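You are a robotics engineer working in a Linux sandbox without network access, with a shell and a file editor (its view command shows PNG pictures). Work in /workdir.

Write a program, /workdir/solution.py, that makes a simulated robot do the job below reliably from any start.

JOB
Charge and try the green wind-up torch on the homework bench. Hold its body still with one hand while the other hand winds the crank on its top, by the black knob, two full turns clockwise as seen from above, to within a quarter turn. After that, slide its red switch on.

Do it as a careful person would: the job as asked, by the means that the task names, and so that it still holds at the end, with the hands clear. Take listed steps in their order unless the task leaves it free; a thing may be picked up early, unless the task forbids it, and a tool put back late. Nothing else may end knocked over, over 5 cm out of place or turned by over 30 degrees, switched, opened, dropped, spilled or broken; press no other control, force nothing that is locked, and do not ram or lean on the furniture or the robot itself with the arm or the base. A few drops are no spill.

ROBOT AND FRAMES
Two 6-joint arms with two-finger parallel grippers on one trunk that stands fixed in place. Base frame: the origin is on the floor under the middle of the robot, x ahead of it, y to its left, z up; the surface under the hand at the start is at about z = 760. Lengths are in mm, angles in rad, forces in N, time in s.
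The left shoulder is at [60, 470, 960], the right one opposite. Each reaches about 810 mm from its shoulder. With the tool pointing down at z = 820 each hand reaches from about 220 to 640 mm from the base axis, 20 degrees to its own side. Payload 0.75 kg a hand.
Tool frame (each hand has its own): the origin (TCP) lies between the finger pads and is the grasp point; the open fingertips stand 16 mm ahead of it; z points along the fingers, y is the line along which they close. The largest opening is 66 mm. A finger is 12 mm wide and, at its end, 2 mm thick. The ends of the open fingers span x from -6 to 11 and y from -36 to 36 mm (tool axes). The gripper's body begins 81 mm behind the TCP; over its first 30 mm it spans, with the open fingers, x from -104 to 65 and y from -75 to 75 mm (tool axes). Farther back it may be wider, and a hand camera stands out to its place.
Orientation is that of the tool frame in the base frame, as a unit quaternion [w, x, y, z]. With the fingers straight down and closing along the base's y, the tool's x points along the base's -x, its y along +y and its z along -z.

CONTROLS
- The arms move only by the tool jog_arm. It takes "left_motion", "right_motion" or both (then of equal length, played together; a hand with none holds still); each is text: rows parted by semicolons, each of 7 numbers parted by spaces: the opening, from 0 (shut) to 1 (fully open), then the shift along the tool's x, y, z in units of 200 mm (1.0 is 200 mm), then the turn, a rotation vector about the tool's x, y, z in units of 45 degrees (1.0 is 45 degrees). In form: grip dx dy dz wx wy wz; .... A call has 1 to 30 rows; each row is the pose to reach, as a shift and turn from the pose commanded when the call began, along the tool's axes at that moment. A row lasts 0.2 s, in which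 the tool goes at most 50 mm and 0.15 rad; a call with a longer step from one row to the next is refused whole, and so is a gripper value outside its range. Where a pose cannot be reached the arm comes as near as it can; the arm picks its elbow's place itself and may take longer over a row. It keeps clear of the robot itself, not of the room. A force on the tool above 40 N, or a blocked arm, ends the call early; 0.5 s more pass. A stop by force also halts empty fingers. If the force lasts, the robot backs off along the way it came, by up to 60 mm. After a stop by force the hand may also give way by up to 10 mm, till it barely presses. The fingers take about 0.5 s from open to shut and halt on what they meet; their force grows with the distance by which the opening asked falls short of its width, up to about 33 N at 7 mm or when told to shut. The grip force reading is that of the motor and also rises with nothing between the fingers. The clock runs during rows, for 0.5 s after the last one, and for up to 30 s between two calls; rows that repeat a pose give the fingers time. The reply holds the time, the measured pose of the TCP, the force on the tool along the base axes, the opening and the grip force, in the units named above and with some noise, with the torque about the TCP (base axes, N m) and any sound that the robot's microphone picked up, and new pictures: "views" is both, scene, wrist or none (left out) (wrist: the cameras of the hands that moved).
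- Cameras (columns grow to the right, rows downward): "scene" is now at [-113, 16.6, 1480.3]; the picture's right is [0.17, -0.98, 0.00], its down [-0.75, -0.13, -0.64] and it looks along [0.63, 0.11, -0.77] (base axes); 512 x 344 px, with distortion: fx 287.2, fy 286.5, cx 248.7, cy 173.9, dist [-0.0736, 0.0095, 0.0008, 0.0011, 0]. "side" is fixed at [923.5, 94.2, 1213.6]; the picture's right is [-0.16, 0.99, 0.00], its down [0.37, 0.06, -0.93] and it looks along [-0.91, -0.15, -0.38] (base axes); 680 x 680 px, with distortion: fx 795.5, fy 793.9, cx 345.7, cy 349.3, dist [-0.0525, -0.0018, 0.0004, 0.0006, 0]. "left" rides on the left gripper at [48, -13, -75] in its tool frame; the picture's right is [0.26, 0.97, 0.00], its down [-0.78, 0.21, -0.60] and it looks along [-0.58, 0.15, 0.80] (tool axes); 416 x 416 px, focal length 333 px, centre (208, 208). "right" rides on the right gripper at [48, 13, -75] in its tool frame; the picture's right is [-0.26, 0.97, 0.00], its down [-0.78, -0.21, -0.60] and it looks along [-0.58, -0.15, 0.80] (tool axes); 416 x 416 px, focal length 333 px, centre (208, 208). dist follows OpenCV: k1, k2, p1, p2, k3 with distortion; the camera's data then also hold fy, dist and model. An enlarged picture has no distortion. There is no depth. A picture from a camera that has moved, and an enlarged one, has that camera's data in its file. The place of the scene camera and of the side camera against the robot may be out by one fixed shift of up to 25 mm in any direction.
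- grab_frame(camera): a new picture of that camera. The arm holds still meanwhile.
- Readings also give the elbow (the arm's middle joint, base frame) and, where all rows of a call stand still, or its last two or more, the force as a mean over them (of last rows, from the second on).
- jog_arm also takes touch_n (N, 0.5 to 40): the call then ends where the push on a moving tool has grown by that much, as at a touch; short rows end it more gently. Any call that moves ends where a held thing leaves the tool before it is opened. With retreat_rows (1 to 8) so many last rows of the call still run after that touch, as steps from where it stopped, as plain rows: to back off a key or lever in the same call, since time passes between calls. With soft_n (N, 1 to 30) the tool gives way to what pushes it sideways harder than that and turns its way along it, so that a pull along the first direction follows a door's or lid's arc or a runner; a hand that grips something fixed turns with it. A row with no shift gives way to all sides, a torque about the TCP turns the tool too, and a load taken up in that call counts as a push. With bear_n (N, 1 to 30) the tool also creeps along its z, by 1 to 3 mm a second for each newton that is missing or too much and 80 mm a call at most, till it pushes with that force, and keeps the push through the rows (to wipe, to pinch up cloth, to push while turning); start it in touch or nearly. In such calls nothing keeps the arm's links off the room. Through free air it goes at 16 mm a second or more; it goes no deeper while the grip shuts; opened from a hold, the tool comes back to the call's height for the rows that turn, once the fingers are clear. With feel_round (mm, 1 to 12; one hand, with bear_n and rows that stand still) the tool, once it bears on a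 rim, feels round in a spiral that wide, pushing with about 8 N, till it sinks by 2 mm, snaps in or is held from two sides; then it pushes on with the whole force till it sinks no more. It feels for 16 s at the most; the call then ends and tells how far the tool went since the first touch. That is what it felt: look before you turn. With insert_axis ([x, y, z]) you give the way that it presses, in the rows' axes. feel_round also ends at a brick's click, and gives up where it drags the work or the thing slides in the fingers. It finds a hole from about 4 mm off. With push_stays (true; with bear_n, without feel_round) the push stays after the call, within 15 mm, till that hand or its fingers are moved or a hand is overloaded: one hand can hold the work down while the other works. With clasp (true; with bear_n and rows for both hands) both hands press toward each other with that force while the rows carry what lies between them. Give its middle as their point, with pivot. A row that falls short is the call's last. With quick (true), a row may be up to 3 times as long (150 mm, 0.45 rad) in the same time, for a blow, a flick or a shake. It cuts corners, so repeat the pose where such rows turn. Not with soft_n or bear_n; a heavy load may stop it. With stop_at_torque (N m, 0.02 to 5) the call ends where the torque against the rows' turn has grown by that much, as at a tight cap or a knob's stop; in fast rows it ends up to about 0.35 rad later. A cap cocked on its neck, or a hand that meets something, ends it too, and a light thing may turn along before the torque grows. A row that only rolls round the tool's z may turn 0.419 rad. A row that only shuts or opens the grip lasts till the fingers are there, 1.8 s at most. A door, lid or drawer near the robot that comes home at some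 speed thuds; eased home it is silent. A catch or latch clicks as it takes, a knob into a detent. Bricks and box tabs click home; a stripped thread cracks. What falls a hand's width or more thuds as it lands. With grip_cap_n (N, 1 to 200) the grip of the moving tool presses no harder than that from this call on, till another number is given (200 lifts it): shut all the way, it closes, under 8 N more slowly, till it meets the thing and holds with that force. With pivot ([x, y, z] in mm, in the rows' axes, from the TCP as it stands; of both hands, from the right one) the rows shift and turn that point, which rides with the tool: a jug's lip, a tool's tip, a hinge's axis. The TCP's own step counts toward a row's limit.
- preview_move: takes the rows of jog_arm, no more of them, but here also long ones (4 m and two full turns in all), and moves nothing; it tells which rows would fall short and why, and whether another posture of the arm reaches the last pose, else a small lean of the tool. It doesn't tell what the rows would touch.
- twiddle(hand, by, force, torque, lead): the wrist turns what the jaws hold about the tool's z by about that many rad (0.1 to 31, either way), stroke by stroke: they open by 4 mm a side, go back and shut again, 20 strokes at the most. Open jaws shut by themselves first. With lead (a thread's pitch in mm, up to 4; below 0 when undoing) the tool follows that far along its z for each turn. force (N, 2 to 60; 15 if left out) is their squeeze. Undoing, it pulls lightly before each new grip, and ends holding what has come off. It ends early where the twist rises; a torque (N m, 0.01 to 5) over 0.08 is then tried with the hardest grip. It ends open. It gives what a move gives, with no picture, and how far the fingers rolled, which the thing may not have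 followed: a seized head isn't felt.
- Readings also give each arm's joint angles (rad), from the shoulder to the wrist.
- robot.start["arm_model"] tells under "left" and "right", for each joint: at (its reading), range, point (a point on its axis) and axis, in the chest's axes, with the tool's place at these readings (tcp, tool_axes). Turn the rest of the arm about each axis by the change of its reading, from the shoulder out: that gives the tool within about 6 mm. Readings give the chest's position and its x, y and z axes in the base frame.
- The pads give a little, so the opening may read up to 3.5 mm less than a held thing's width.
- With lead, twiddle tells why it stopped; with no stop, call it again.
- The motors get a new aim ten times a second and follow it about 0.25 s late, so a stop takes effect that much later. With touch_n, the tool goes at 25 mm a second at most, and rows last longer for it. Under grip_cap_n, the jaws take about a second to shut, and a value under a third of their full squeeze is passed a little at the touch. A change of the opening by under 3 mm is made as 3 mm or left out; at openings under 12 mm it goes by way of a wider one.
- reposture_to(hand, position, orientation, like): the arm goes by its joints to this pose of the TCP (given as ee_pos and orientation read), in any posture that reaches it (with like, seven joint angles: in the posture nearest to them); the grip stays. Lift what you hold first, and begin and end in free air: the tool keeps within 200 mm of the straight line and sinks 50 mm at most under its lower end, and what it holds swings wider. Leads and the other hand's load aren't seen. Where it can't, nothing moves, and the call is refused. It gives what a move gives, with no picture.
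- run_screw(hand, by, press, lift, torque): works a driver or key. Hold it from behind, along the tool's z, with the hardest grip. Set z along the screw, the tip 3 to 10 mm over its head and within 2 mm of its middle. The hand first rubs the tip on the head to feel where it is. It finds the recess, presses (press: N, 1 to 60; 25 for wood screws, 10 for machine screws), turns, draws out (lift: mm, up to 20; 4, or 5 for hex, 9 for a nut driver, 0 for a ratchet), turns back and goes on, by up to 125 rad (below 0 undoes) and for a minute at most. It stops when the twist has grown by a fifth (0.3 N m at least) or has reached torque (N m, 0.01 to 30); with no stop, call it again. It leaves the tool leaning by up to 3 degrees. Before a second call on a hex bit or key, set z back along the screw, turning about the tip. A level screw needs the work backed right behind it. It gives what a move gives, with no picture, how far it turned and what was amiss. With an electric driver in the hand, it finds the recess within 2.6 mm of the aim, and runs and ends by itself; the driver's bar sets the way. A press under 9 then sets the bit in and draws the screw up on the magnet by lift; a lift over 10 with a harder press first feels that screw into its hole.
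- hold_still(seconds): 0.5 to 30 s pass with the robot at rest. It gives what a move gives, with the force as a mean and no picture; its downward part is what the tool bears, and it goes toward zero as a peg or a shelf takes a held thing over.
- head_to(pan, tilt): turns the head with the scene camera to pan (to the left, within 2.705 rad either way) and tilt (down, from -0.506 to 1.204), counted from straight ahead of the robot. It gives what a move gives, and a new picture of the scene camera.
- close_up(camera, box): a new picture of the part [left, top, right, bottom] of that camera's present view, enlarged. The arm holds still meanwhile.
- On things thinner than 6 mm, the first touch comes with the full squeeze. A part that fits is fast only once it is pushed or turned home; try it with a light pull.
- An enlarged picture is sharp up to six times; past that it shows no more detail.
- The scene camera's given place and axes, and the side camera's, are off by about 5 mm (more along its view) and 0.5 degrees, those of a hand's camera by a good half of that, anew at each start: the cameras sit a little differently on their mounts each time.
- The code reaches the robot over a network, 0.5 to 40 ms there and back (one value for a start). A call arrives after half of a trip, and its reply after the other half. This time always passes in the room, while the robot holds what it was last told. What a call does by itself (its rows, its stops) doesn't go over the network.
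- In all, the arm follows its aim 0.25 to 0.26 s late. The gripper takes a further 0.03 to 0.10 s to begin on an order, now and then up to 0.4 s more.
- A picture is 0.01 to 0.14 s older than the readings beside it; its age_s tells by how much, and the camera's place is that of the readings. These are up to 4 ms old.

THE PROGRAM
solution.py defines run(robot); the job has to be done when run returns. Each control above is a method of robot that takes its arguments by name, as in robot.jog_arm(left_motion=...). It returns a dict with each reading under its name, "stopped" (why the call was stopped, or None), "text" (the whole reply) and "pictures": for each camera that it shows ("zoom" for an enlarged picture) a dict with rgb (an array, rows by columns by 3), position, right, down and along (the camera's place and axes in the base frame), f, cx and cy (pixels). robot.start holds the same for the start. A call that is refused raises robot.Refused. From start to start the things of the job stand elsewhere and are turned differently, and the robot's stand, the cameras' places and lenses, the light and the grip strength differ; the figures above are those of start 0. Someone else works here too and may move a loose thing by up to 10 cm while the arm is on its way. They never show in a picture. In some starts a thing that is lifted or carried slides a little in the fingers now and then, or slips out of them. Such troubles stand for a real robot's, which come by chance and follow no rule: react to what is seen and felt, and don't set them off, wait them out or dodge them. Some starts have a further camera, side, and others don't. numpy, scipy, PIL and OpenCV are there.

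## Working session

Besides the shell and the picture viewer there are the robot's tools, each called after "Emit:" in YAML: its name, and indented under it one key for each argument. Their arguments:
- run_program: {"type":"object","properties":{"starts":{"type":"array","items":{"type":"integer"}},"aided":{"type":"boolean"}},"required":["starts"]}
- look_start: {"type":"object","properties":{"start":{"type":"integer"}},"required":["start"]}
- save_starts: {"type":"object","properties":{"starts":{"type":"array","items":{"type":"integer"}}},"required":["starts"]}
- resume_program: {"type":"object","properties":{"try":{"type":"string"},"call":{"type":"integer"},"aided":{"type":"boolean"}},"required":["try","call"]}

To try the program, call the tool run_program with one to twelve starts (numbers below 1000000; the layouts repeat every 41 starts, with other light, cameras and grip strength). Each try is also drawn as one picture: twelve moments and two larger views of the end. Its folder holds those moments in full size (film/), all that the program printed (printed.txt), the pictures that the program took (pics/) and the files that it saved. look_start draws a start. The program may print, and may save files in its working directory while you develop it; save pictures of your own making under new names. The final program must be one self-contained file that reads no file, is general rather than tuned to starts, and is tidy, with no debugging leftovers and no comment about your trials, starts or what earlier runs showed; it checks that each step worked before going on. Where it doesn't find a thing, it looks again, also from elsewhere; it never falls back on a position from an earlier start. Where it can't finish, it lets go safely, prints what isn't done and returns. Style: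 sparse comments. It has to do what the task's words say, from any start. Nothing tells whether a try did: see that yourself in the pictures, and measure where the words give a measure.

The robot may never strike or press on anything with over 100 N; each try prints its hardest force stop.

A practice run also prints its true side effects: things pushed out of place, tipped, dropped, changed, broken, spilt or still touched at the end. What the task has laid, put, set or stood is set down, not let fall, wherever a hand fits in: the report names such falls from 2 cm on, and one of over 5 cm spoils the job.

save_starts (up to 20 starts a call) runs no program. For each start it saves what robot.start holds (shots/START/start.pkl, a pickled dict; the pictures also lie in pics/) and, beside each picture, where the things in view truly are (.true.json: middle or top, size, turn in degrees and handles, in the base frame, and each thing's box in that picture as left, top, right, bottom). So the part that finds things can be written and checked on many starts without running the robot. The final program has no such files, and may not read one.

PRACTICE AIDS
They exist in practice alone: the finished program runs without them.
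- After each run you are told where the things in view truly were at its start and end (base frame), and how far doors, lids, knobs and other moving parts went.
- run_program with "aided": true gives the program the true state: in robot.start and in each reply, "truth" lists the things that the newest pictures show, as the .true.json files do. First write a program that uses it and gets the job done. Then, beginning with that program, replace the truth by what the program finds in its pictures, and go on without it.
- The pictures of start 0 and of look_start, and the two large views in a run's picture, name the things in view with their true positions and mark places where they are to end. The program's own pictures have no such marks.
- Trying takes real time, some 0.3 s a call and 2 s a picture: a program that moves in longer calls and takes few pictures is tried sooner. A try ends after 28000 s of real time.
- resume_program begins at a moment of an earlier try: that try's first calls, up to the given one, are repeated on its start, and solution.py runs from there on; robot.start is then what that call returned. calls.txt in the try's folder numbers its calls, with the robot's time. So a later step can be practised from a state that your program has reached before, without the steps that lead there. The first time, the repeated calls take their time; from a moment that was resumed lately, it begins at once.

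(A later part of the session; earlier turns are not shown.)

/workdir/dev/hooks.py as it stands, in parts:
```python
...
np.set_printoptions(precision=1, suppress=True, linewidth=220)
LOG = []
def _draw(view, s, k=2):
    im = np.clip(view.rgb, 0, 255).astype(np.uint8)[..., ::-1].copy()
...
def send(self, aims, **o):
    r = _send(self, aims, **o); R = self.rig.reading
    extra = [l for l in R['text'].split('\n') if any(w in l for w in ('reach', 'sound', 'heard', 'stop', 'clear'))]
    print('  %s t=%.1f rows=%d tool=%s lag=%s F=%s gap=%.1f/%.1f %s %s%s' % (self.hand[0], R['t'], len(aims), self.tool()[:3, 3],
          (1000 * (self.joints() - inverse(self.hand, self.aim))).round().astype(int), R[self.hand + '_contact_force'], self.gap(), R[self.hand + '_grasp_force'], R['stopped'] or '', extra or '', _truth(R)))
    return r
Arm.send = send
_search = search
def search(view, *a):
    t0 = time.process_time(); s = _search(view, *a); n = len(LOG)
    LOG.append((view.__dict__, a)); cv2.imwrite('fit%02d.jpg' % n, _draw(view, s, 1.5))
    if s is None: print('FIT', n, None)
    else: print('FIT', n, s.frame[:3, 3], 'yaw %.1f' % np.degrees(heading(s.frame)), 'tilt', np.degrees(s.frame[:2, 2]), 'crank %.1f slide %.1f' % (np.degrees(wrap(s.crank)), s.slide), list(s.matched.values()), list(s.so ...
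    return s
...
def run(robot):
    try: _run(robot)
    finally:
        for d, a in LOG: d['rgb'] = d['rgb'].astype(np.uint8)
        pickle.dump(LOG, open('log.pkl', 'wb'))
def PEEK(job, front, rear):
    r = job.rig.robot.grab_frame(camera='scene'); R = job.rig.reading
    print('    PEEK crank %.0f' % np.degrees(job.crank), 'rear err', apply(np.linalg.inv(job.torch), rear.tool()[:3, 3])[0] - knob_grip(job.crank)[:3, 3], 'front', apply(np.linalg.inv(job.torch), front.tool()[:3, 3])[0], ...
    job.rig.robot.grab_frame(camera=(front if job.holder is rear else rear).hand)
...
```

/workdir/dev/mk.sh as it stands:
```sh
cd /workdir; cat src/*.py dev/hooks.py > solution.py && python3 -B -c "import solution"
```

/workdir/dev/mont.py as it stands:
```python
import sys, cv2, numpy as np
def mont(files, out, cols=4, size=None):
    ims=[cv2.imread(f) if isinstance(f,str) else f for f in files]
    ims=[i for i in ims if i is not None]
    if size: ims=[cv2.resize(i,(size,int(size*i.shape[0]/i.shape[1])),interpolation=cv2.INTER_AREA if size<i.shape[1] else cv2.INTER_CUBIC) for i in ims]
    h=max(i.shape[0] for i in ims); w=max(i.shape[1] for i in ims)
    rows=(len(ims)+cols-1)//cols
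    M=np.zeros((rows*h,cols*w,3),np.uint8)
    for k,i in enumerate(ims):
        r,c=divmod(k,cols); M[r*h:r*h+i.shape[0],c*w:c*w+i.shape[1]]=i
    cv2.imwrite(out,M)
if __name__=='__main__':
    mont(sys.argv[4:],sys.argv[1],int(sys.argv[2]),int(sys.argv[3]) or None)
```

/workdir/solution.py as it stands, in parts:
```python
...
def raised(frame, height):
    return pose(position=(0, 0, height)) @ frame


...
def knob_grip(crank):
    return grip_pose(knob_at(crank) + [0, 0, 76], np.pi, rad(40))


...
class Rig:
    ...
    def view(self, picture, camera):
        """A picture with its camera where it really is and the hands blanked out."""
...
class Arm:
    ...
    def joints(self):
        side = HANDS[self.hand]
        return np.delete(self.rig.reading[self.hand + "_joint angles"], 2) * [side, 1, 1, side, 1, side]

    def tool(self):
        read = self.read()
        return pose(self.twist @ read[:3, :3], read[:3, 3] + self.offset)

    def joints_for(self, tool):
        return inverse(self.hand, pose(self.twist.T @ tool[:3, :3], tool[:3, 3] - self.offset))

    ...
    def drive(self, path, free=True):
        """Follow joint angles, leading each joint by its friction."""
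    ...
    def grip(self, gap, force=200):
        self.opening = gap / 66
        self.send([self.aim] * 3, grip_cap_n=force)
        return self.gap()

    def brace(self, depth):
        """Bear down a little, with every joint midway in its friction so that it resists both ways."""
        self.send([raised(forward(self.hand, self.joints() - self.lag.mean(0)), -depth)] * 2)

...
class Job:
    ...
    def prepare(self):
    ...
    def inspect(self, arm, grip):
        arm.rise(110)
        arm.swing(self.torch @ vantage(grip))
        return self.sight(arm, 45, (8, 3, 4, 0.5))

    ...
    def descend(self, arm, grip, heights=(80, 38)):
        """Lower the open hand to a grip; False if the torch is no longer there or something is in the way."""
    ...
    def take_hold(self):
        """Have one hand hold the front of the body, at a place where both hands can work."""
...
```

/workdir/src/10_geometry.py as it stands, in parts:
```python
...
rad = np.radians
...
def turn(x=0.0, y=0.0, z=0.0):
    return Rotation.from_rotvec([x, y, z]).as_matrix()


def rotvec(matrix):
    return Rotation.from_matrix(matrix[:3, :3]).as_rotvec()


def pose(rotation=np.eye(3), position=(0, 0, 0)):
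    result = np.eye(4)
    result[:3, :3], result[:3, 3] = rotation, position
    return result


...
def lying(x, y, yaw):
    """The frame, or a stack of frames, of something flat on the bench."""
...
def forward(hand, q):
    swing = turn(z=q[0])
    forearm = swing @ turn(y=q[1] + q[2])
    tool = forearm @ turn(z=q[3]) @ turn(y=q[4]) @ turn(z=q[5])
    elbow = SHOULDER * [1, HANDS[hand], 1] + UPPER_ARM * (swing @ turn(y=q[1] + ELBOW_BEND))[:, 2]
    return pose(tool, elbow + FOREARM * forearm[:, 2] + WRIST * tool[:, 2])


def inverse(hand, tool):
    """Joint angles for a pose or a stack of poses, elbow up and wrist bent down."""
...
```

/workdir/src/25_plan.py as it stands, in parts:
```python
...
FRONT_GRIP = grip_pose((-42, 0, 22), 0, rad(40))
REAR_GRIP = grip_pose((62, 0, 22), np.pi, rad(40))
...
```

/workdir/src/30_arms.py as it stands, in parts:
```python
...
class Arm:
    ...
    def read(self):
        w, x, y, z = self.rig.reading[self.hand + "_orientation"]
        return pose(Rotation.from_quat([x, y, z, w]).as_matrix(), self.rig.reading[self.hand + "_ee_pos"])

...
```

```bash
cd /workdir; P=runs/011_start1/pics; python3 dev/mont.py /tmp/m.png 4 480 $P/024_left.png $P/036_left.png $P/039_left.png $P/042_left.png $P/019_zoom.png $P/035_scene.png $P/038_scene.png $P/041_scene.png; ls runs/011_start1/film
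```

```text
00_0s.png
01_7s.png
02_13s.png
03_26s.png
04_38s.png
05_43s.png
06_45s.png
07_51s.png
08_57s.png
09_66s.png
10_72s.png
11_80s.png
```

View /tmp/m.png

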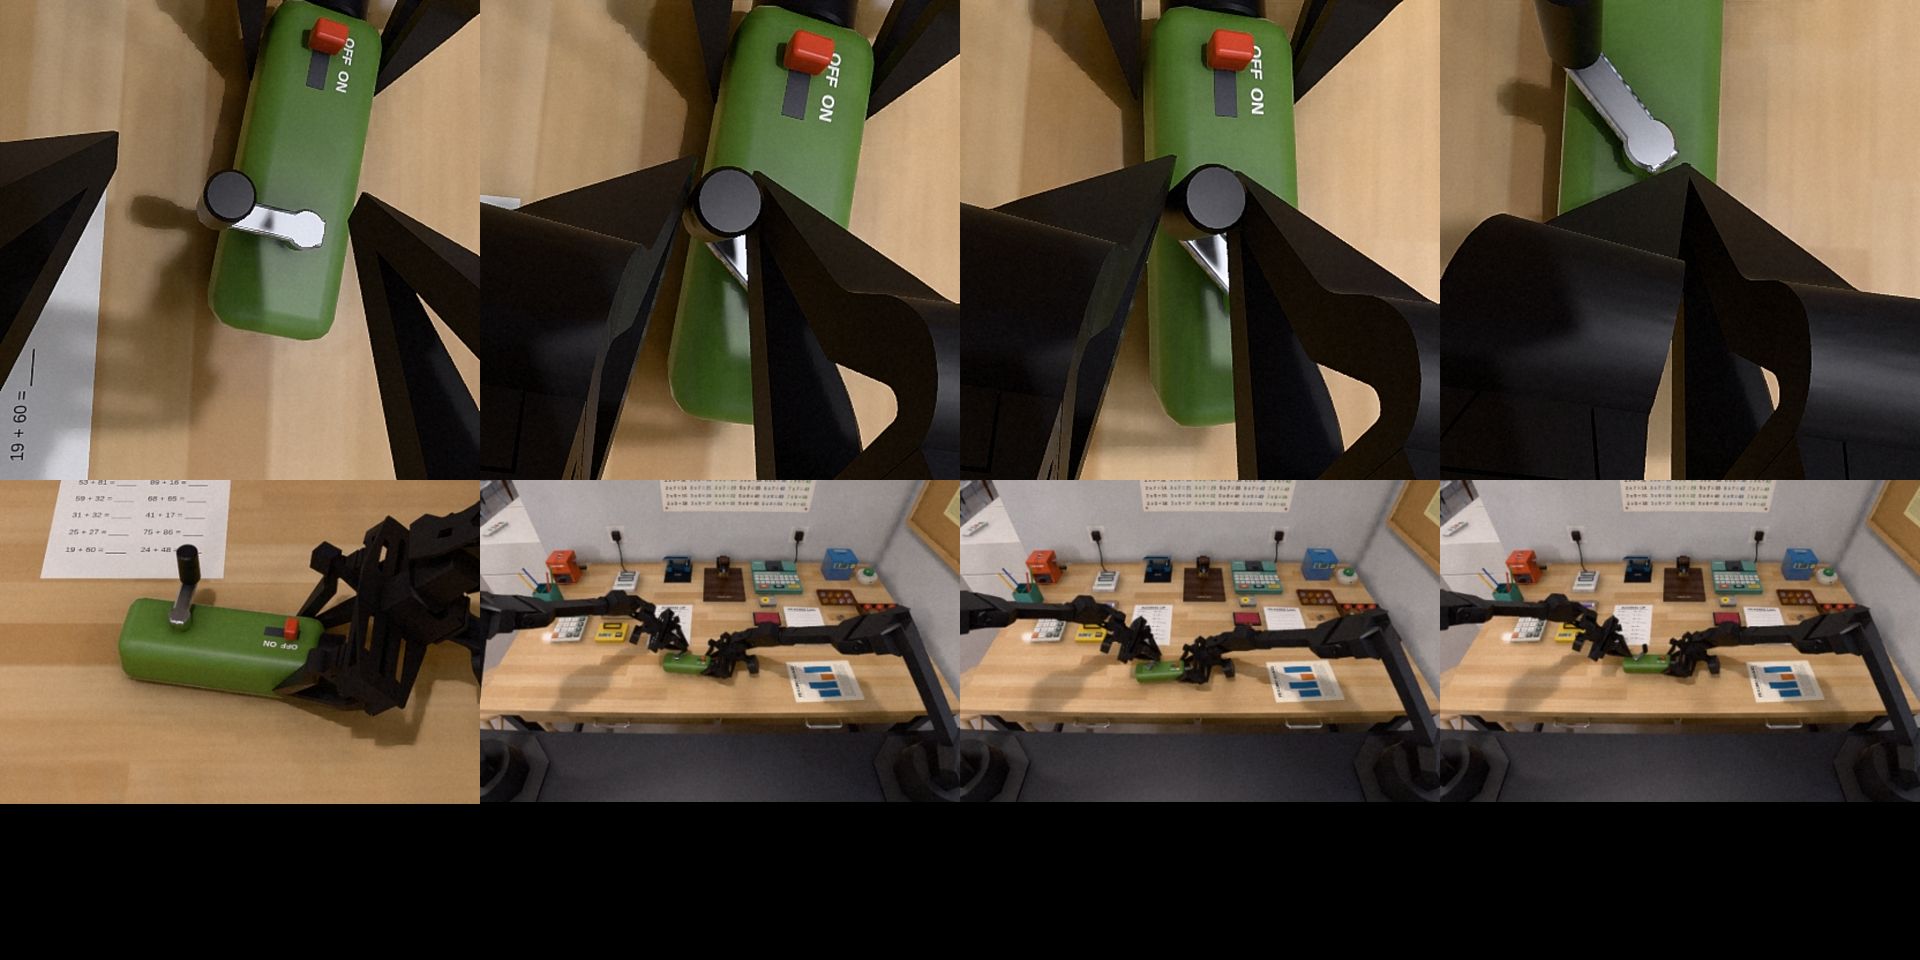

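View /workdir/runs/011_start1/film.png

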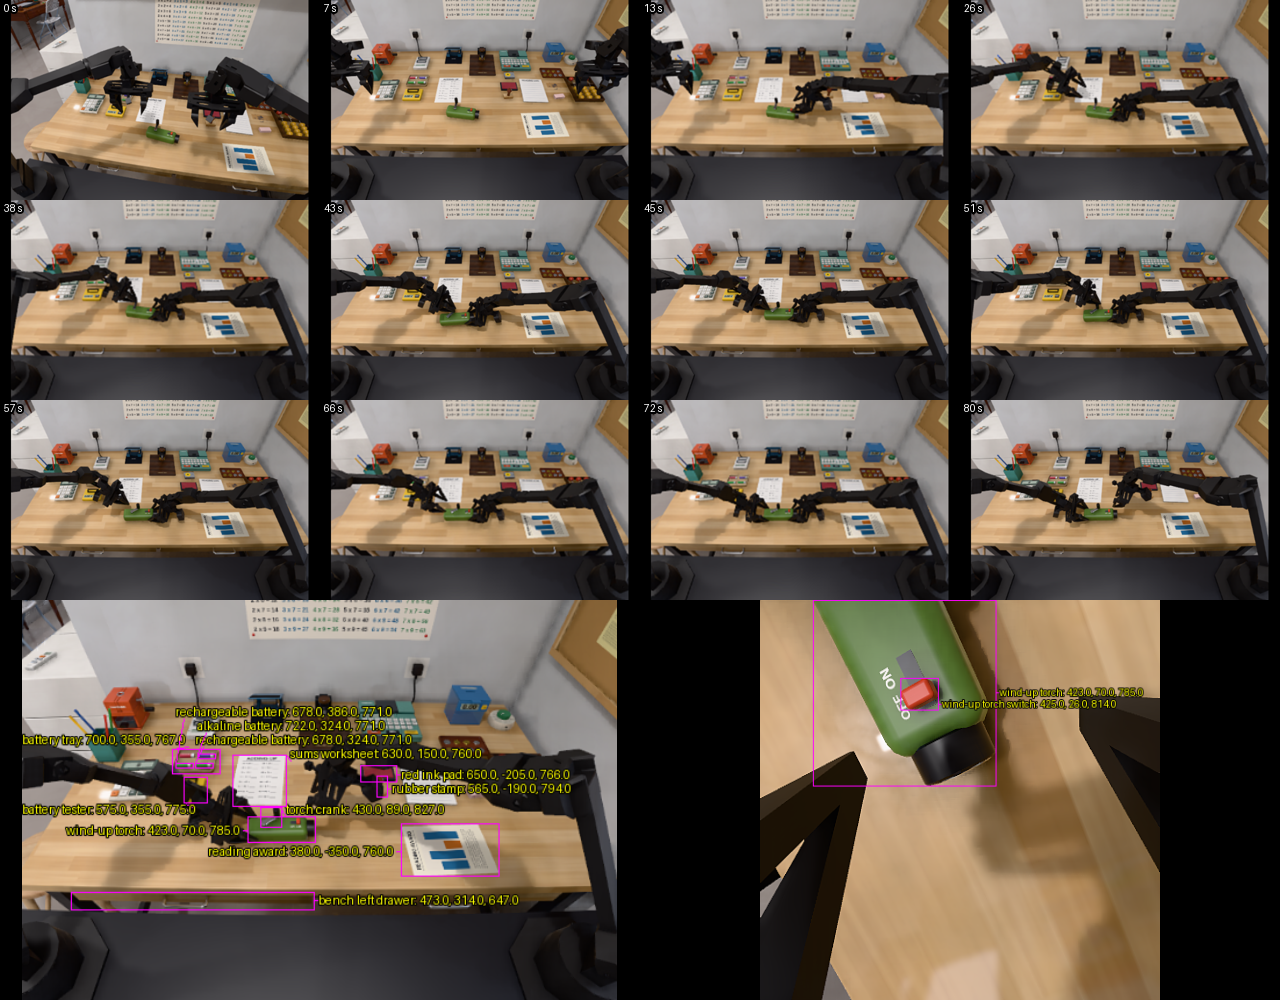

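```bash
cd /workdir; cat dev/tv.py; cat > dev/k1.py <<'EOF'
import re, numpy as np
src=''.join(open('/workdir/src/'+f).read() for f in ('10_geometry.py','20_vision.py','25_plan.py','30_arms.py'))
exec(src)
np.set_printoptions(precision=2, suppress=True, linewidth=200)
def jac(hand,q):
    T=forward(hand,q); J=np.zeros((6,6))
    for i in range(6):
        d=q.copy(); d[i]+=1e-5; U=forward(hand,d)
        J[:3,i]=(U[:3,3]-T[:3,3])/1e-5/1000; J[3:,i]=rotvec(U[:3,:3]@T[:3,:3].T)/1e-5
    return J
A=[];b=[]
torch=lying(446,61,rad(81))
for l in open('runs/011_start1/printed.txt'):
    m=re.match(r'\s+([lr]) t=([\d.]+) rows=\d+ tool=\[(.*?)\] lag=\[(.*?)\] F=\[(.*?)\]',l)
    if not m or 'stopped' in l: continue
    t=float(m[2]); hand={'l':'left','r':'right'}[m[1]]
    p=np.array(m[3].split(),float); lag=np.array(m[4].split(),float)/1000; F=np.array(m[5].split(','),float)
    if t<7: R=turn(y=np.pi)
    else: R=(torch@(FRONT_GRIP if hand=='right' else REAR_GRIP))[:3,:3]
    q=inverse(hand,pose(R,p))
    M=np.linalg.inv(jac(hand,q)).T[:3]*lag
    A.append(M); b.append(F)
A=np.vstack(A); b=np.concatenate(b)
k,res,*_=np.linalg.lstsq(A,b,rcond=None); print(k, np.std(A@k-b))
EOF
python3 dev/k1.py
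```

```text
import sys,pickle,json,time; sys.path.insert(0,'/workdir/dev')
exec("".join(open("/workdir/src/"+f).read() for f in sorted(__import__("os").listdir("/workdir/src")) if f[0] in "123"))
from mont import mont
np.set_printoptions(precision=2, suppress=True, linewidth=200)
def toolpose(s,h):
    q=s[h+'_orientation']; return pose(Rotation.from_quat([*q[1:],q[0]]).as_matrix(),s[h+'_ee_pos'])
def draw(view,s,k=2):
    im=np.clip(view.rgb,0,255).astype(np.uint8)[...,::-1].copy(); im[view.hidden]=im[view.hidden]//2+np.array([50,0,50],np.uint8)
    im=cv2.resize(im,None,fx=k,fy=k,interpolation=cv2.INTER_CUBIC)
    if s is not None:
      for n,P in torch_parts(s.frame,s.crank,s.slide).items():
        uv=view.project(view.facing(P)); H=cv2.convexHull(np.round((uv*k+(k-1)/2)*16).astype(np.int32)); cv2.polylines(im,[H],True,(255,255,0),1,cv2.LINE_AA,4)
    return im
ALL=rad(np.arange(0,360,10.)); CR=rad(np.arange(0,360,4.))
if __name__=='__main__':
    Dm=np.load('dev/camoff.npy'); E=[]
    for i in range(41):
        s=pickle.load(open(f'shots/{i}/start.pkl','rb')); t0=time.time()
        T={t['name']:t for t in json.load(open(f'shots/{i}/pics/000_scene.true.json'))['things']}['wind-up torch']
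        offs=[mount_offset(View(s['pictures'][h]),toolpose(s,h),66) for h in HANDS]; t1=time.time()
        v=View(s['pictures']['scene']); pl=green_places(v); r=search(v,pl[0],40,ALL,CR,0,(1,.3))
        print(i,*offs,len(pl),(r.frame[:2,3]-T['centre'][:2],round(np.degrees(wrap(heading(r.frame)-rad(T['yaw']))),1),round(np.degrees(wrap(r.crank))),list(r.matched.values())) if r else None,'%.1f %.1f'%(t1-t0,time.time()-t1))
[ 84.97 134.53 170.63 -23.88 -14.01  -8.88] 3.4906214601271794
```

```bash
cd /workdir; python3 - <<'EOF'
import re
s=open('dev/hooks.py').read()
s=s.replace("LOG = []\n","LOG = []; MOVES = []\n")
s=s.replace("    return r\nArm.send = send","    MOVES.append({'hand': self.hand, 'aims': {h: a.aim for h, a in self.rig.arms.items()}, 'tools': {h: a.tool() for h, a in self.rig.arms.items()}, 'reply': {k: v for k, v in R.items() if k != 'pictures'}})\n    return r\nArm.send = send")
s=s.replace("LOG.append((view.__dict__, a))","LOG.append((dict(view.__dict__), (dict(a[0].__dict__),) + a[1:]))")
s=s.replace("pickle.dump(LOG, open('log.pkl', 'wb'))","pickle.dump(LOG, open('log.pkl', 'wb')); pickle.dump(MOVES, open('moves.pkl', 'wb'))")
open('dev/hooks.py','w').write(s)
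EOF
cat > dev/e5.py <<'EOF'
# experiment: stiffness of the arms against the bench, through the held torch
def _exp(self):
    self.prepare()
    front, rear = self.take_hold()
    q0 = front.joints()
    for j, amp in ((1, 0.06), (1, 0.10), (1, 0.0), (2, 0.06), (2, 0.0), (4, 0.05), (4, 0.0)):
        q = q0 - front.lag.mean(0); q[j] += amp
        if j != 1: q[1] += 0.06
        front.send([forward(front.hand, q)] * 3)
    front.brace(10)
    front.send([front.aim] * 10, bear_n=25, push_stays=True)
    print(self.rig.reading['text'])
    PEEK(self, front, rear)
    self.rig.reading = self.rig.robot.hold_still(seconds=1); print(self.rig.reading['text'])
    self.inspect(rear, raised(REAR_GRIP, 20))
    self.descend(rear, knob_grip(self.crank), (32,))
    rear.grip(0, 4)
    PEEK(self, front, rear)
    for k in range(12):
        angles = np.linspace(self.crank, self.crank - rad(15), 3)[1:]
        rear.drive([rear.joints_for(self.torch @ knob_grip(a)) for a in angles], free=False)
        self.crank = angles[-1]
        PEEK(self, front, rear)
Job.do = _exp
EOF
cat src/*.py dev/hooks.py dev/e5.py > solution.py
```

```text
(no output)
```

Emit:
run_program:
  starts: [1]
  aided: true

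```text
start 1: the program ran to its end; ended at 74 s after 80 calls; force stops 1, the hardest at 40 N; side effects: none; picture: runs/012_start1/film.png
truly, at the start (base frame, mm): wind-up torch middle [436.0, 60.0, 782.0], turned 81.0 degrees; torch crank middle [465.0, 94.0, 823.0], turned to 0.0 degrees (shut 0.0, open 360.0); wind-up torch switch middle [433.0, 16.0, 811.0], slid to 0.0 (shut 0.0, open 14.0); battery tester key middle [555.0, 323.0, 779.0], slid to -0.0 (shut 0.0, open 2.0); reading award middle [380.0, -350.0, 760.0], its own corners [[310.0, -458.0, 760.0], [458.0, -452.0, 760.0], [450.0, -243.0, 760.0], [302.0, -248.0, 760.0]], 100% lying open; rubber stamp middle [565.0, -190.0, 794.0], turned -85.0 degrees; sums worksheet middle [630.0, 150.0, 760.0], its own corners [[525.0, 224.0, 760.0], [525.0, 76.0, 760.0], [735.0, 76.0, 760.0], [735.0, 224.0, 760.0]], 100% lying open; battery tester middle [575.0, 355.0, 775.0], turned -90.0 degrees
truly, at the end (base frame, mm): wind-up torch middle [482.0, 122.0, 782.0], turned 82.0 degrees; torch crank middle [511.0, 157.0, 823.0], turned to -0.1 degrees (shut 0.0, open 360.0); wind-up torch switch middle [480.0, 78.0, 811.0], slid to 0.0 (shut 0.0, open 14.0); sums worksheet middle [630.0, 150.0, 760.0], its own corners [[525.0, 224.0, 760.0], [525.0, 76.0, 760.0], [735.0, 76.0, 760.0], [735.0, 224.0, 760.0]], 100% lying open; battery tester key middle [555.0, 323.0, 779.0], slid to -0.0 (shut 0.0, open 2.0); battery tester middle [575.0, 355.0, 775.0], turned -90.0 degrees; rechargeable battery middle [678.0, 324.0, 771.0], turned -90.0 degrees; alkaline battery middle [722.0, 324.0, 771.0], turned -90.0 degrees; battery tray middle [700.0, 355.0, 767.0], turned -90.0 degrees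; rechargeable battery middle [678.0, 386.0, 771.0], turned -90.0 degrees; rubber stamp middle [565.0, -190.0, 794.0], turned -85.0 degrees; bench left drawer middle [473.0, 314.0, 647.0], slid to 0.0 (shut 0.0, open 328.0); alkaline battery middle [722.0, 386.0, 771.0], turned -90.0 degrees; calculator plus key middle [558.0, 478.0, 776.0], slid to -0.0 (shut 0.0, open 2.0); calculator minus key middle [584.0, 479.0, 776.0], slid to -0.0 (shut 0.0, open 2.0); red ink pad middle [650.0, -205.0, 766.0], turned -90.0 degrees
truly, parts that move: torch crank turns from 0 (shut) to 360 (open) degrees: 0 at the start, -0.1 to 0 on the way, -0.1 at the end; wind-up torch switch slides from 0 (shut) to 14 (open) mm: 0 at the start, 0 to 0 on the way, 0 at the end; battery tester key slides from 0 (shut) to 2 (open) mm: -0 at the start, -0 to -0 on the way, -0 at the end; calculator plus key slides from 0 (shut) to 2 (open) mm: -0 at the start, -0 to -0 on the way, -0 at the end; calculator equals key slides from 0 (shut) to 2 (open) mm: -0 at the start, -0 to -0 on the way, -0 at the end; calculator zero key slides from 0 (shut) to 2 (open) mm: -0 at the start, -0 to -0 on the way, -0 at the end; calculator minus key slides from 0 (shut) to 2 (open) mm: -0 at the start, -0 to -0 on the way, -0 at the end; calculator clear key slides from 0 (shut) to 2 (open) mm: -0 at the start, -0 to -0 on the way, -0 at the end
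 2] F=[15.0, -9.2, -8.4] gap=0.0/4.1  ['stops so far: 1, the hardest at 40 N'] T [455.0, 109.0, 782.0] yaw 80.0 tilt 0 crank 0.0 sw 0.0
    PEEK crank 104 rear err [ -2.3   3.1 -12.4] front [-2.8 -8.2 14.7] [-1.4, -0.9, -0.1]  T [455.0, 109.0, 782.0] yaw 80.0 tilt 0 crank 0.0 sw 0.0
  l t=59.9 rows=2 tool=[414.9 110.8 829.2] lag=[ -4  44 -14  -6   4  -5] F=[13.9, -9.2, -7.1] gap=0.0/4.8  ['stops so far: 1, the hardest at 40 N'] T [455.0, 109.0, 782.0] yaw 80.0 tilt 0 crank 0.0 sw 0.0
    PEEK crank 89 rear err [ -3.7   4.5 -11.9] front [-2.8 -8.2 14.7] [-1.0, -0.4, -0.8]  T [455.0, 109.0, 782.0] yaw 80.0 tilt 0 crank 0.0 sw 0.0
>> let_go
>> release left
  l t=61.4 rows=3 tool=[414.2 111.6 829.3] lag=[ -2  43 -11  -6   6  -1] F=[12.7, -9.6, -7.9] gap=65.8/0.0  ['stops so far: 1, the hardest at 40 N'] T [455.0, 109.0, 782.0] yaw 80.0 tilt 0 crank 0.0 sw 0.0
  l t=62.5 rows=3 tool=[412.6 113.7 858.7] lag=[ -2  36  12 -11  -1   7] F=[-2.7, -0.8, -9.4] gap=65.8/0.2  ['stops so far: 1, the hardest at 40 N'] T [455.0, 109.0, 782.0] yaw 80.0 tilt 0 crank 0.0 sw 0.0
  l t=63.6 rows=3 tool=[412.3 114.1 889.4] lag=[ -2  35  16 -13  -4   9] F=[-2.2, 0.0, -9.1] gap=65.8/0.2  ['stops so far: 1, the hardest at 40 N'] T [455.0, 109.0, 782.0] yaw 80.0 tilt 0 crank 0.0 sw 0.0
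  l t=68.2 rows=15 tool=[ 298.3  380.9 1083.4] lag=[  9  22  -6 -15  -3   4] F=[12.2, -5.7, 5.3] gap=65.8/0.1  ['stops so far: 1, the hardest at 40 N'] T [455.0, 109.0, 782.0] yaw 80.0 tilt 0 crank 0.0 sw 0.0
>> release right
  r t=69.5 rows=3 tool=[453.9  56.8 775.5] lag=[  37  121 -227  -43    0  113] F=[3.9, 4.3, -1.1] gap=65.8/0.1  ['stops so far: 1, the hardest at 40 N'] T [455.0, 109.0, 782.0] yaw 80.0 tilt 0 crank 0.0 sw 0.0
  r t=71.6 rows=7 tool=[489.3  82.1 873.5] lag=[  32  158 -221  -27  -10   84] F=[18.3, 19.8, -7.3] gap=65.8/0.1  ['stops so far: 1, the hardest at 40 N'] T [482.0, 122.0, 782.0] yaw 82.0 tilt 0 crank -0.1 sw 0.0
  r t=72.7 rows=2 tool=[518.8 106.6 929.8] lag=[  27  146 -279  -61   25  118] F=[-22.9, -20.5, 0.2] gap=65.8/0.0  ['stops so far: 1, the hardest at 40 N'] T [482.0, 122.0, 782.0] yaw 82.0 tilt 0 crank -0.1 sw 0.0
  r t=73.7 rows=22 tool=[533.8 126.4 963.4] lag=[  1 -22  45  13 -20 -18] F=[-7.5, -4.5, 2.9] gap=65.8/0.1  ['right hand out of reach, approached as far as the arm can: row 2 (row 2: joint 2 at its end (1 is at the shoulder); short by 15.0 mm and 0.035 rad)', 'stops so far: 1, the hardest at 40 N'] T [482.0, 122.0, 782.0] yaw 82.0 tilt 0 crank -0.1 sw 0.0
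```

```bash
cd /workdir; cut -c1-330 runs/012_start1/printed.txt | sed "s/\['stops so far.*N'\]//" | head -110
```

```text
  l t=2.8 rows=11 tool=[ 300.1  382.  1082.5] lag=[  9  15  -6 -11   3   9] F=[12.1, -5.9, 7.2] gap=66.0/0.1   T [436.0, 60.0, 782.0] yaw 81.0 tilt 0 crank 0.0 sw 0.0
  r t=5.9 rows=13 tool=[ 299.6 -381.9 1081.8] lag=[-11  15  -5  16   5  -9] F=[11.8, 6.1, 8.2] gap=66.0/0.1   T [436.0, 60.0, 782.0] yaw 81.0 tilt 0 crank 0.0 sw 0.0
>> survey
FIT 0 [420.6  64.9 763.7] yaw 81.4 tilt [-0.2 -0.2] crank -90.9 slide -0.5 [76, 16, 19, 23, 10] [77, 16, 24, 28, 10] [0.2 0.5 0.7 0.3 0.3 0.2 0.5 0.4] 0.5s
>> inspect right [-51.5  -0.   27.1]/0/40
  r t=13.1 rows=18 tool=[409.   -7.9 887. ] lag=[ -5 -10   9   4  10 -11] F=[-10.7, -11.9, 2.3] gap=66.0/0.1   T [436.0, 60.0, 782.0] yaw 81.0 tilt 0 crank 0.0 sw 0.0
FIT 1 [445.   61.9 766.5] yaw 81.0 tilt [-1.  -4.3] crank -90.9 slide 0.3 [53, 15, 34, 0, 0] [53, 23, 35, 0, 0] [0.1 0.1 0.5 0.5 0.6 0.1 4.  0.3] 0.1s
    corr right [ 2.2  9.4 -0.9] [-4.3  1.   0. ]
>> grasp right [-51.5  -0.   27.1]/0/40
>> descend right [-51.5  -0.   27.1]/0/40
  r t=14.4 rows=3 tool=[433.2  13.7 868.2] lag=[  3 -14  11  -2   8   3] F=[-12.0, -10.6, 4.6] gap=66.0/0.0   T [436.0, 60.0, 782.0] yaw 81.0 tilt 0 crank 0.0 sw 0.0
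FIT 2 [446.7  60.7 760.7] yaw 80.6 tilt [1.  1.6] crank -90.9 slide 0.8 [81, 26, 36, 0, 0] [82, 26, 40, 0, 0] [0.1 0.1 0.3 0.4 0.4 0.1 4.  0.3] 0.1s
    corr right [ 0.4  6.4 -3.3] [-2.8  0.   0. ]
  r t=15.9 rows=4 tool=[438.7  10.5 825.3] lag=[  4 -14   9  -2   3   1] F=[-12.6, -13.4, 5.7] gap=66.0/0.0   T [436.0, 60.0, 782.0] yaw 81.0 tilt 0 crank 0.0 sw 0.0
FIT 3 [446.6  60.2 759.9] yaw 80.6 tilt [0.  0.6] crank -90.9 slide 0.9 [80, 32, 43, 0, 0] [84, 36, 53, 0, 0] [0.1 0.1 0.2 0.2 0.3 0.1 4.  0.2] 0.1s
    corr right [ 0.4  5.7 -3.7] [-2.2  0.  -0. ]
  r t=17.5 rows=5 tool=[437.4  11.4 786.3] lag=[-2 -9  1  0  6  5] F=[-11.9, -11.4, 6.0] gap=66.0/0.2   T [436.0, 60.0, 782.0] yaw 81.0 tilt 0 crank 0.0 sw 0.0
  r t=18.4 rows=2 tool=[438.5   9.7 785.1] lag=[ 3 20 -9  7  7 -1] F=[10.6, 9.0, -4.9] gap=66.0/0.0   T [436.0, 60.0, 782.0] yaw 81.0 tilt 0 crank 0.0 sw 0.0
  r t=19.4 rows=2 tool=[437.9   7.7 782.7] lag=[ 3 26 -8 12  5 -7] F=[10.8, 10.4, -7.2] gap=66.0/0.1   T [436.0, 60.0, 782.0] yaw 81.0 tilt 0 crank 0.0 sw 0.0
  r t=20.3 rows=2 tool=[438.2   7.3 782.5] lag=[ 3 31 -4 -1  2  5] F=[14.3, 12.4, -9.2] gap=66.0/0.2   T [436.0, 60.0, 782.0] yaw 81.0 tilt 0 crank 0.0 sw 0.0
  r t=21.8 rows=3 tool=[437.7   6.6 782. ] lag=[ 3 30 -3 -3  2  3] F=[6.3, 6.5, -2.7] gap=54.7/24.9   T [436.0, 59.0, 783.0] yaw 82.0 tilt 0 crank 0.0 sw 0.0
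FIT 4 [447.7  60.3 761.1] yaw 80.9 tilt [-0.1  0.5] crank -90.9 slide -0.3 [49, 49, 53, 0, 0] [52, 71, 87, 0, 0] [0.1 0.1 0.2 0.1 0.3 0.1 4.  0.2] 0.1s
    corr right [-1.1  5.4 -5.3] [-1.7  0.1 -0.3]
  r t=22.8 rows=2 tool=[436.6   7.3 781. ] lag=[ 0 -9 -1 -4  7  3] F=[-7.2, -6.8, 4.7] gap=54.7/25.0   T [436.0, 61.0, 783.0] yaw 82.0 tilt 0 crank 0.0 sw 0.0
  r t=24.0 rows=3 tool=[436.9   7.9 780. ] lag=[ -2 -45  -4  17   2  -9] F=[-8.5, -10.3, 19.5] gap=54.7/25.3   T [436.0, 61.0, 782.0] yaw 82.0 tilt 0 crank 0.0 sw 0.0
  r t=25.1 rows=3 tool=[437.5   8.7 779.3] lag=[ -2 -80 -12  16   7  -9] F=[-16.8, -16.9, 30.9] gap=54.7/24.8   T [437.0, 62.0, 782.0] yaw 82.0 tilt 0 crank 0.0 sw 0.0
  r t=26.4 rows=3 tool=[437.3   8.7 779.7] lag=[ -2  18  -9  19   5 -11] F=[11.2, 9.8, 0.6] gap=54.7/24.5   T [437.0, 62.0, 782.0] yaw 81.0 tilt 0 crank 0.0 sw -0.0
  r t=27.7 rows=3 tool=[433.4   3.7 779.2] lag=[ -2 -57 -39  28  -4 -22] F=[17.0, 16.1, 17.9] gap=54.7/24.6   T [433.0, 57.0, 782.0] yaw 81.0 tilt 0 crank 0.0 sw -0.0
  r t=28.8 rows=3 tool=[436.2   7.8 778.7] lag=[  0 -43  -4  16   5 -11] F=[-12.3, -12.7, 18.3] gap=54.7/25.5   T [436.0, 61.0, 782.0] yaw 81.0 tilt 0 crank 0.0 sw 0.0
  r t=29.9 rows=3 tool=[433.6   7.2 779.2] lag=[ -7 -40 -12  12 -12 -18] F=[-5.0, -7.8, 16.3] gap=54.7/24.7   T [433.0, 60.0, 783.0] yaw 82.0 tilt 1 crank 0.0 sw 0.0
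  r t=31.0 rows=3 tool=[434.9   9.4 778. ] lag=[  1 -38 -14   3  14   3] F=[-6.3, -8.1, 17.1] gap=54.7/25.3   T [435.0, 62.0, 782.0] yaw 81.0 tilt 0 crank 0.0 sw 0.0
  r t=31.9 rows=2 tool=[435.3  10.5 778.1] lag=[  0  -8   0 -10   5  19] F=[-8.5, -8.7, 6.0] gap=54.7/24.9   T [435.0, 63.0, 783.0] yaw 81.0 tilt 0 crank 0.0 sw -0.0
  r t=34.5 rows=10 tool=[451.   48.5 775.8] lag=[  30   96 -180  -27   -6   83] F=[-11.8, -16.5, 23.5] gap=54.7/25.0   T [451.0, 101.0, 782.0] yaw 80.0 tilt 0 crank 0.0 sw 0.0
t: 34.5
left_ee_pos: [298.5, 383.1, 1082.4]
left_orientation: [0.009, 0.001, 1.0, -0.008]
left_contact_force: [2.7, -2.1, -0.2]
left_mean force: [3.86, -1.84, 0.71]
left_wrist_torque: [0.05, 0.06, 0.05]
left_finger_gap: 66.0
left_grasp_force: 0.1
left_joint angles: [0.342, -0.36, 0.0, 1.862, 0.009, 1.618, 0.34]
left_elbow: [12.9, 486.9, 1262.0]
right_ee_pos: [452.1, 43.1, 781.1]
right_orientation: [-0.244, 0.704, 0.596, 0.299]
right_contact_force: [-11.8, -16.5, 23.5]
right_mean force: [-9.92, -13.05, 16.69]
right_still pressing with: 25
right_wrist_torque: [0.09, 0.4, 0.15]
right_finger_gap: 54.7
right_grasp_force: 25.0
right_joint angles: [0.794, 0.93, 0.0, 1.246, 1.028, 0.483, 1.71]
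right_elbow: [253.0, -272.9, 1092.1]
right joints allow a turn about the tool's z of: [1.222, -4.712]
chest position: [-0.3, 0.0, 959.9]
chest axes: [[1.0, 0.0, 0.0003], [0.0, 1.0, 0.0002], [-0.0003, -0.0002, 1.0]]
head pan, tilt: [-0.002, 0.85]
    PEEK crank 269 rear err [246.9 233.9 241.3] front [-10.7  -6.3  15.8] [-11.8, -16.5, 23.5]  T [451.0, 101.0, 782.0] yaw 80.0 tilt 0 crank 0.0 sw 0.0
t: 36.1
left_ee_pos: [298.4, 382.9, 1082.5]
left_orientation: [0.008, 0.001, 1.0, -0.009]
left_contact_force: [0.3, -1.1, 0.4]
left_mean force: [3.35, -1.82, 0.73]
left_wrist_torque: [0.1, -0.04, 0.05]
left_finger_gap: 66.0
left_grasp_force: 0.0
left_joint angles: [0.34, -0.36, 0.0, 1.862, 0.012, 1.618, 0.34]
left_elbow: [12.9, 486.9, 1262.0]
right_ee_pos: [455.5, 50.5, 779.9]
right_orientation: [-0.246, 0.705, 0.593, 0.302]
right_contact_force: [-2.4, -3.0, 1.6]
right_mean force: [-12.46, -17.48, 24.18]
right_wrist_torque: [0.35, -0.22, -0.16]
right_finger_gap: 54.7
right_grasp_force: 24.3
right_joint angles: [0.801, 0.955, 0.0, 1.201, 1.007, 0.487, 1.745]
right_elbow: [254.1, -270.0, 1085.2]
chest position: [-0.1, 0.1, 959.9]
chest axes: [[1.0, 0.0, 0.0001], [0.0, 1.0, 0.0001], [-0.0001, -0.0001, 1.0]]
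head pan, tilt: [-0.002, 0.85]
stops so far: 1, the hardest at 40 N
stopped (right hand): the force on the tool passed its limit at 40 N (the readings are from after the stop); the commanded pose is now the measured one
>> inspect left [71.5 -0.  47.1]/-180/40
  l t=40.8 rows=16 tool=[460.3 152.6 904.1] lag=[ 5 -5  9 -3  9  8] F=[-15.2, 8.6, 1.4] gap=66.0/0.1   T [455.0, 109.0, 782.0] yaw 80.0 tilt 0 crank 0.0 sw 0.0
FIT 5 [448.1 111.2 750.6] yaw 77.8 tilt [ 0.3 -0.9] crank -91.7 slide -0.4 [79, 16, 16, 19, 17] [79, 16, 16, 29, 17] [0.2 0.1 0.3 0.2 0.4 0.1 0.9 0.3] 0.1s
>> descend left [ 47.5 -35.   81.1]/-180/40
  l t=42.9 rows=6 tool=[488.3 101.3 869.7] lag=[  5   0  11 -15   9  13] F=[-14.7, 9.0, 2.9] gap=66.0/0.0   T [455.0, 109.0, 782.0] yaw 80.0 tilt 0 crank 0.0 sw 0.0
FIT 6 [450.6 111.4 753.2] yaw 78.0 tilt [ 0.1 -1.8] crank -91.1 slide -0.0 [49, 12, 20, 30, 13] [79, 13, 21, 36, 14] [0.2 0.1 0.2 0.2 0.3 0.1 0.8 0.3] 0.1s
  l t=48.4 rows=3 tool=[490.8  99.6 869.1] lag=[  3   7  -2 -10   2   3] F=[-4.9, 1.9, 2.3] gap=0.0/4.3   T [455.0, 109.0, 782.0] yaw 80.0 tilt 0 crank 0.0 sw 0.0
    PEEK crank 269 rear err [-1.3 -2.2 28. ] front [-2.9 -8.3 14.7] [-1.3, -0.9, -0.3]  T [455.0, 109.0, 782.0] yaw 80.0 tilt 0 crank 0.0 sw 0.0
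  l t=49.3 rows=2 tool=[489.8  90.  846.2] lag=[ 5 -2  1 -9  4  5] F=[3.9, -1.4, 5.5] gap=0.0/4.6   T [455.0, 109.0, 782.0] yaw 80.0 tilt 0 crank 0.0 sw 0.0
    PEEK crank 254 rear err [-1.9 -4.1  5.1] front [-2.8 -8.3 14.7] [-0.5, -2.0, 0.1]  T [455.0, 109.0, 782.0] yaw 80.0 tilt 0 crank 0.0 sw 0.0
  l t=50.3 rows=2 tool=[480.8  85.4 841.1] lag=[ 3 14 -8 -5 12 -1] F=[10.5, -3.7, 1.0] gap=0.0/4.9   T [455.0, 109.0, 783.0] yaw 80.0 tilt 0 crank 0.0 sw 0.0
    PEEK crank 239 rear err [0.5 0.4 0. ] front [-2.9 -8.2 14.7] [-0.4, -0.5, 0.8]  T [455.0, 109.0, 783.0] yaw 80.0 tilt 0 crank 0.0 sw 0.0
  l t=51.3 rows=2 tool=[473.9  77.7 837.9] lag=[ 3 23 -9 -5  7  0] F=[13.0, -6.9, -1.3] gap=0.0/4.5   T [455.0, 109.0, 782.0] yaw 80.0 tilt 0 crank 0.0 sw 0.0
    PEEK crank 224 rear err [-1.1  0.3 -3.2] front [-2.8 -8.2 14.7] [-1.7, 0.3, -0.1]  T [455.0, 109.0, 782.0] yaw 80.0 tilt 0 crank 0.0 sw 0.0
  l t=52.2 rows=2 tool=[464.   75.1 830.2] lag=[ 5 36 -9 -2 12  1] F=[16.8, -9.5, -4.6] gap=0.0/4.8   T [455.0, 109.0, 782.0] yaw 80.0 tilt 0 crank 0.0 sw 0.0
    PEEK crank 209 rear err [  0.2   2.3 -10.9] front [-2.8 -8.2 14.7] [-1.4, -0.3, 0.5]  T [455.0, 109.0, 782.0] yaw 80.0 tilt 0 crank 0.0 sw 0.0
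  l t=53.2 rows=2 tool=[455.2  73.5 826. ] lag=[  3  47 -15  -1  12  -2] F=[19.2, -10.4, -8.4] gap=0.0/4.8   T [455.0, 109.0, 782.0] yaw 80.0 tilt 0 crank 0.0 sw 0.0
    PEEK crank 194 rear err [  0.5   2.2 -15.1] front [-2.8 -8.2 14.7] [-1.2, -1.0, 0.1]  T [455.0, 109.0, 782.0] yaw 80.0 tilt 0 crank 0.0 sw 0.0
  l t=54.1 rows=2 tool=[445.4  73.2 827.2] lag=[  3  44 -13  -1  11  -2] F=[17.9, -10.8, -7.1] gap=0.0/4.4   T [455.0, 109.0, 782.0] yaw 80.0 tilt 0 crank 0.0 sw 0.0
    PEEK crank 179 rear err [ -0.3   2.8 -13.9] front [-2.8 -8.2 14.7] [-1.1, -1.1, 0.5]  T [455.0, 109.0, 782.0] yaw 80.0 tilt 0 crank 0.0 sw 0.0
  l t=55.1 rows=2 tool=[436.4  76.3 826.9] lag=[ 2 43 -8 -4  9 -1] F=[17.6, -10.8, -6.2] gap=0.0/5.0   T [455.0, 109.0, 782.0] yaw 80.0 tilt 0 crank 0.0 sw 0.0
    PEEK crank 164 rear err [ -0.1   3.1 -14.2] front [-2.8 -8.3 14.7] [-0.8, -1.0, 0.8]  T [455.0, 109.0, 782.0] yaw 80.0 tilt 0 crank 0.0 sw 0.0
  l t=56.0 rows=2 tool=[429.6  80.4 828.4] lag=[  3  44 -16   0  12  -6] F=[17.0, -10.1, -6.5] gap=0.0/4.3   T [455.0, 109.0, 782.0] yaw 80.0 tilt 0 crank 0.0 sw 0.0
    PEEK crank 149 rear err [ -0.8   2.1 -12.7] front [-2.8 -8.2 14.7] [0.6, -0.5, 0.3]  T [455.0, 109.0, 782.0] yaw 80.0 tilt 0 crank 0.0 sw 0.0
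  l t=57.0 rows=2 tool=[421.2  85.7 828.9] lag=[ -2  42 -12  -2  12  -2] F=[16.9, -11.9, -7.0] gap=0.0/5.1   T [455.0, 109.0, 782.0] yaw 80.0 tilt 0 crank 0.0 sw 0.0
    PEEK crank 134 rear err [ -2.6   4.1 -12.2] front [-2.8 -8.2 14.7] [0.1, -0.5, -0.5]  T [455.0, 109.0, 782.0] yaw 80.0 tilt 0 crank 0.0 sw 0.0
  l t=57.9 rows=2 tool=[417.2  92.4 830. ] lag=[ -4  43 -17   0  12  -7] F=[15.7, -11.2, -5.9] gap=0.0/4.8   T [455.0, 109.0, 782.0] yaw 80.0 tilt 0 crank 0.0 sw 0.0
    PEEK crank 119 rear err [ -3.9   3.7 -11.1] front [-2.8 -8.2 14.7] [-0.7, -1.1, 0.0]  T [455.0, 109.0, 782.0] yaw 80.0 tilt 0 crank 0.0 sw 0.0
```

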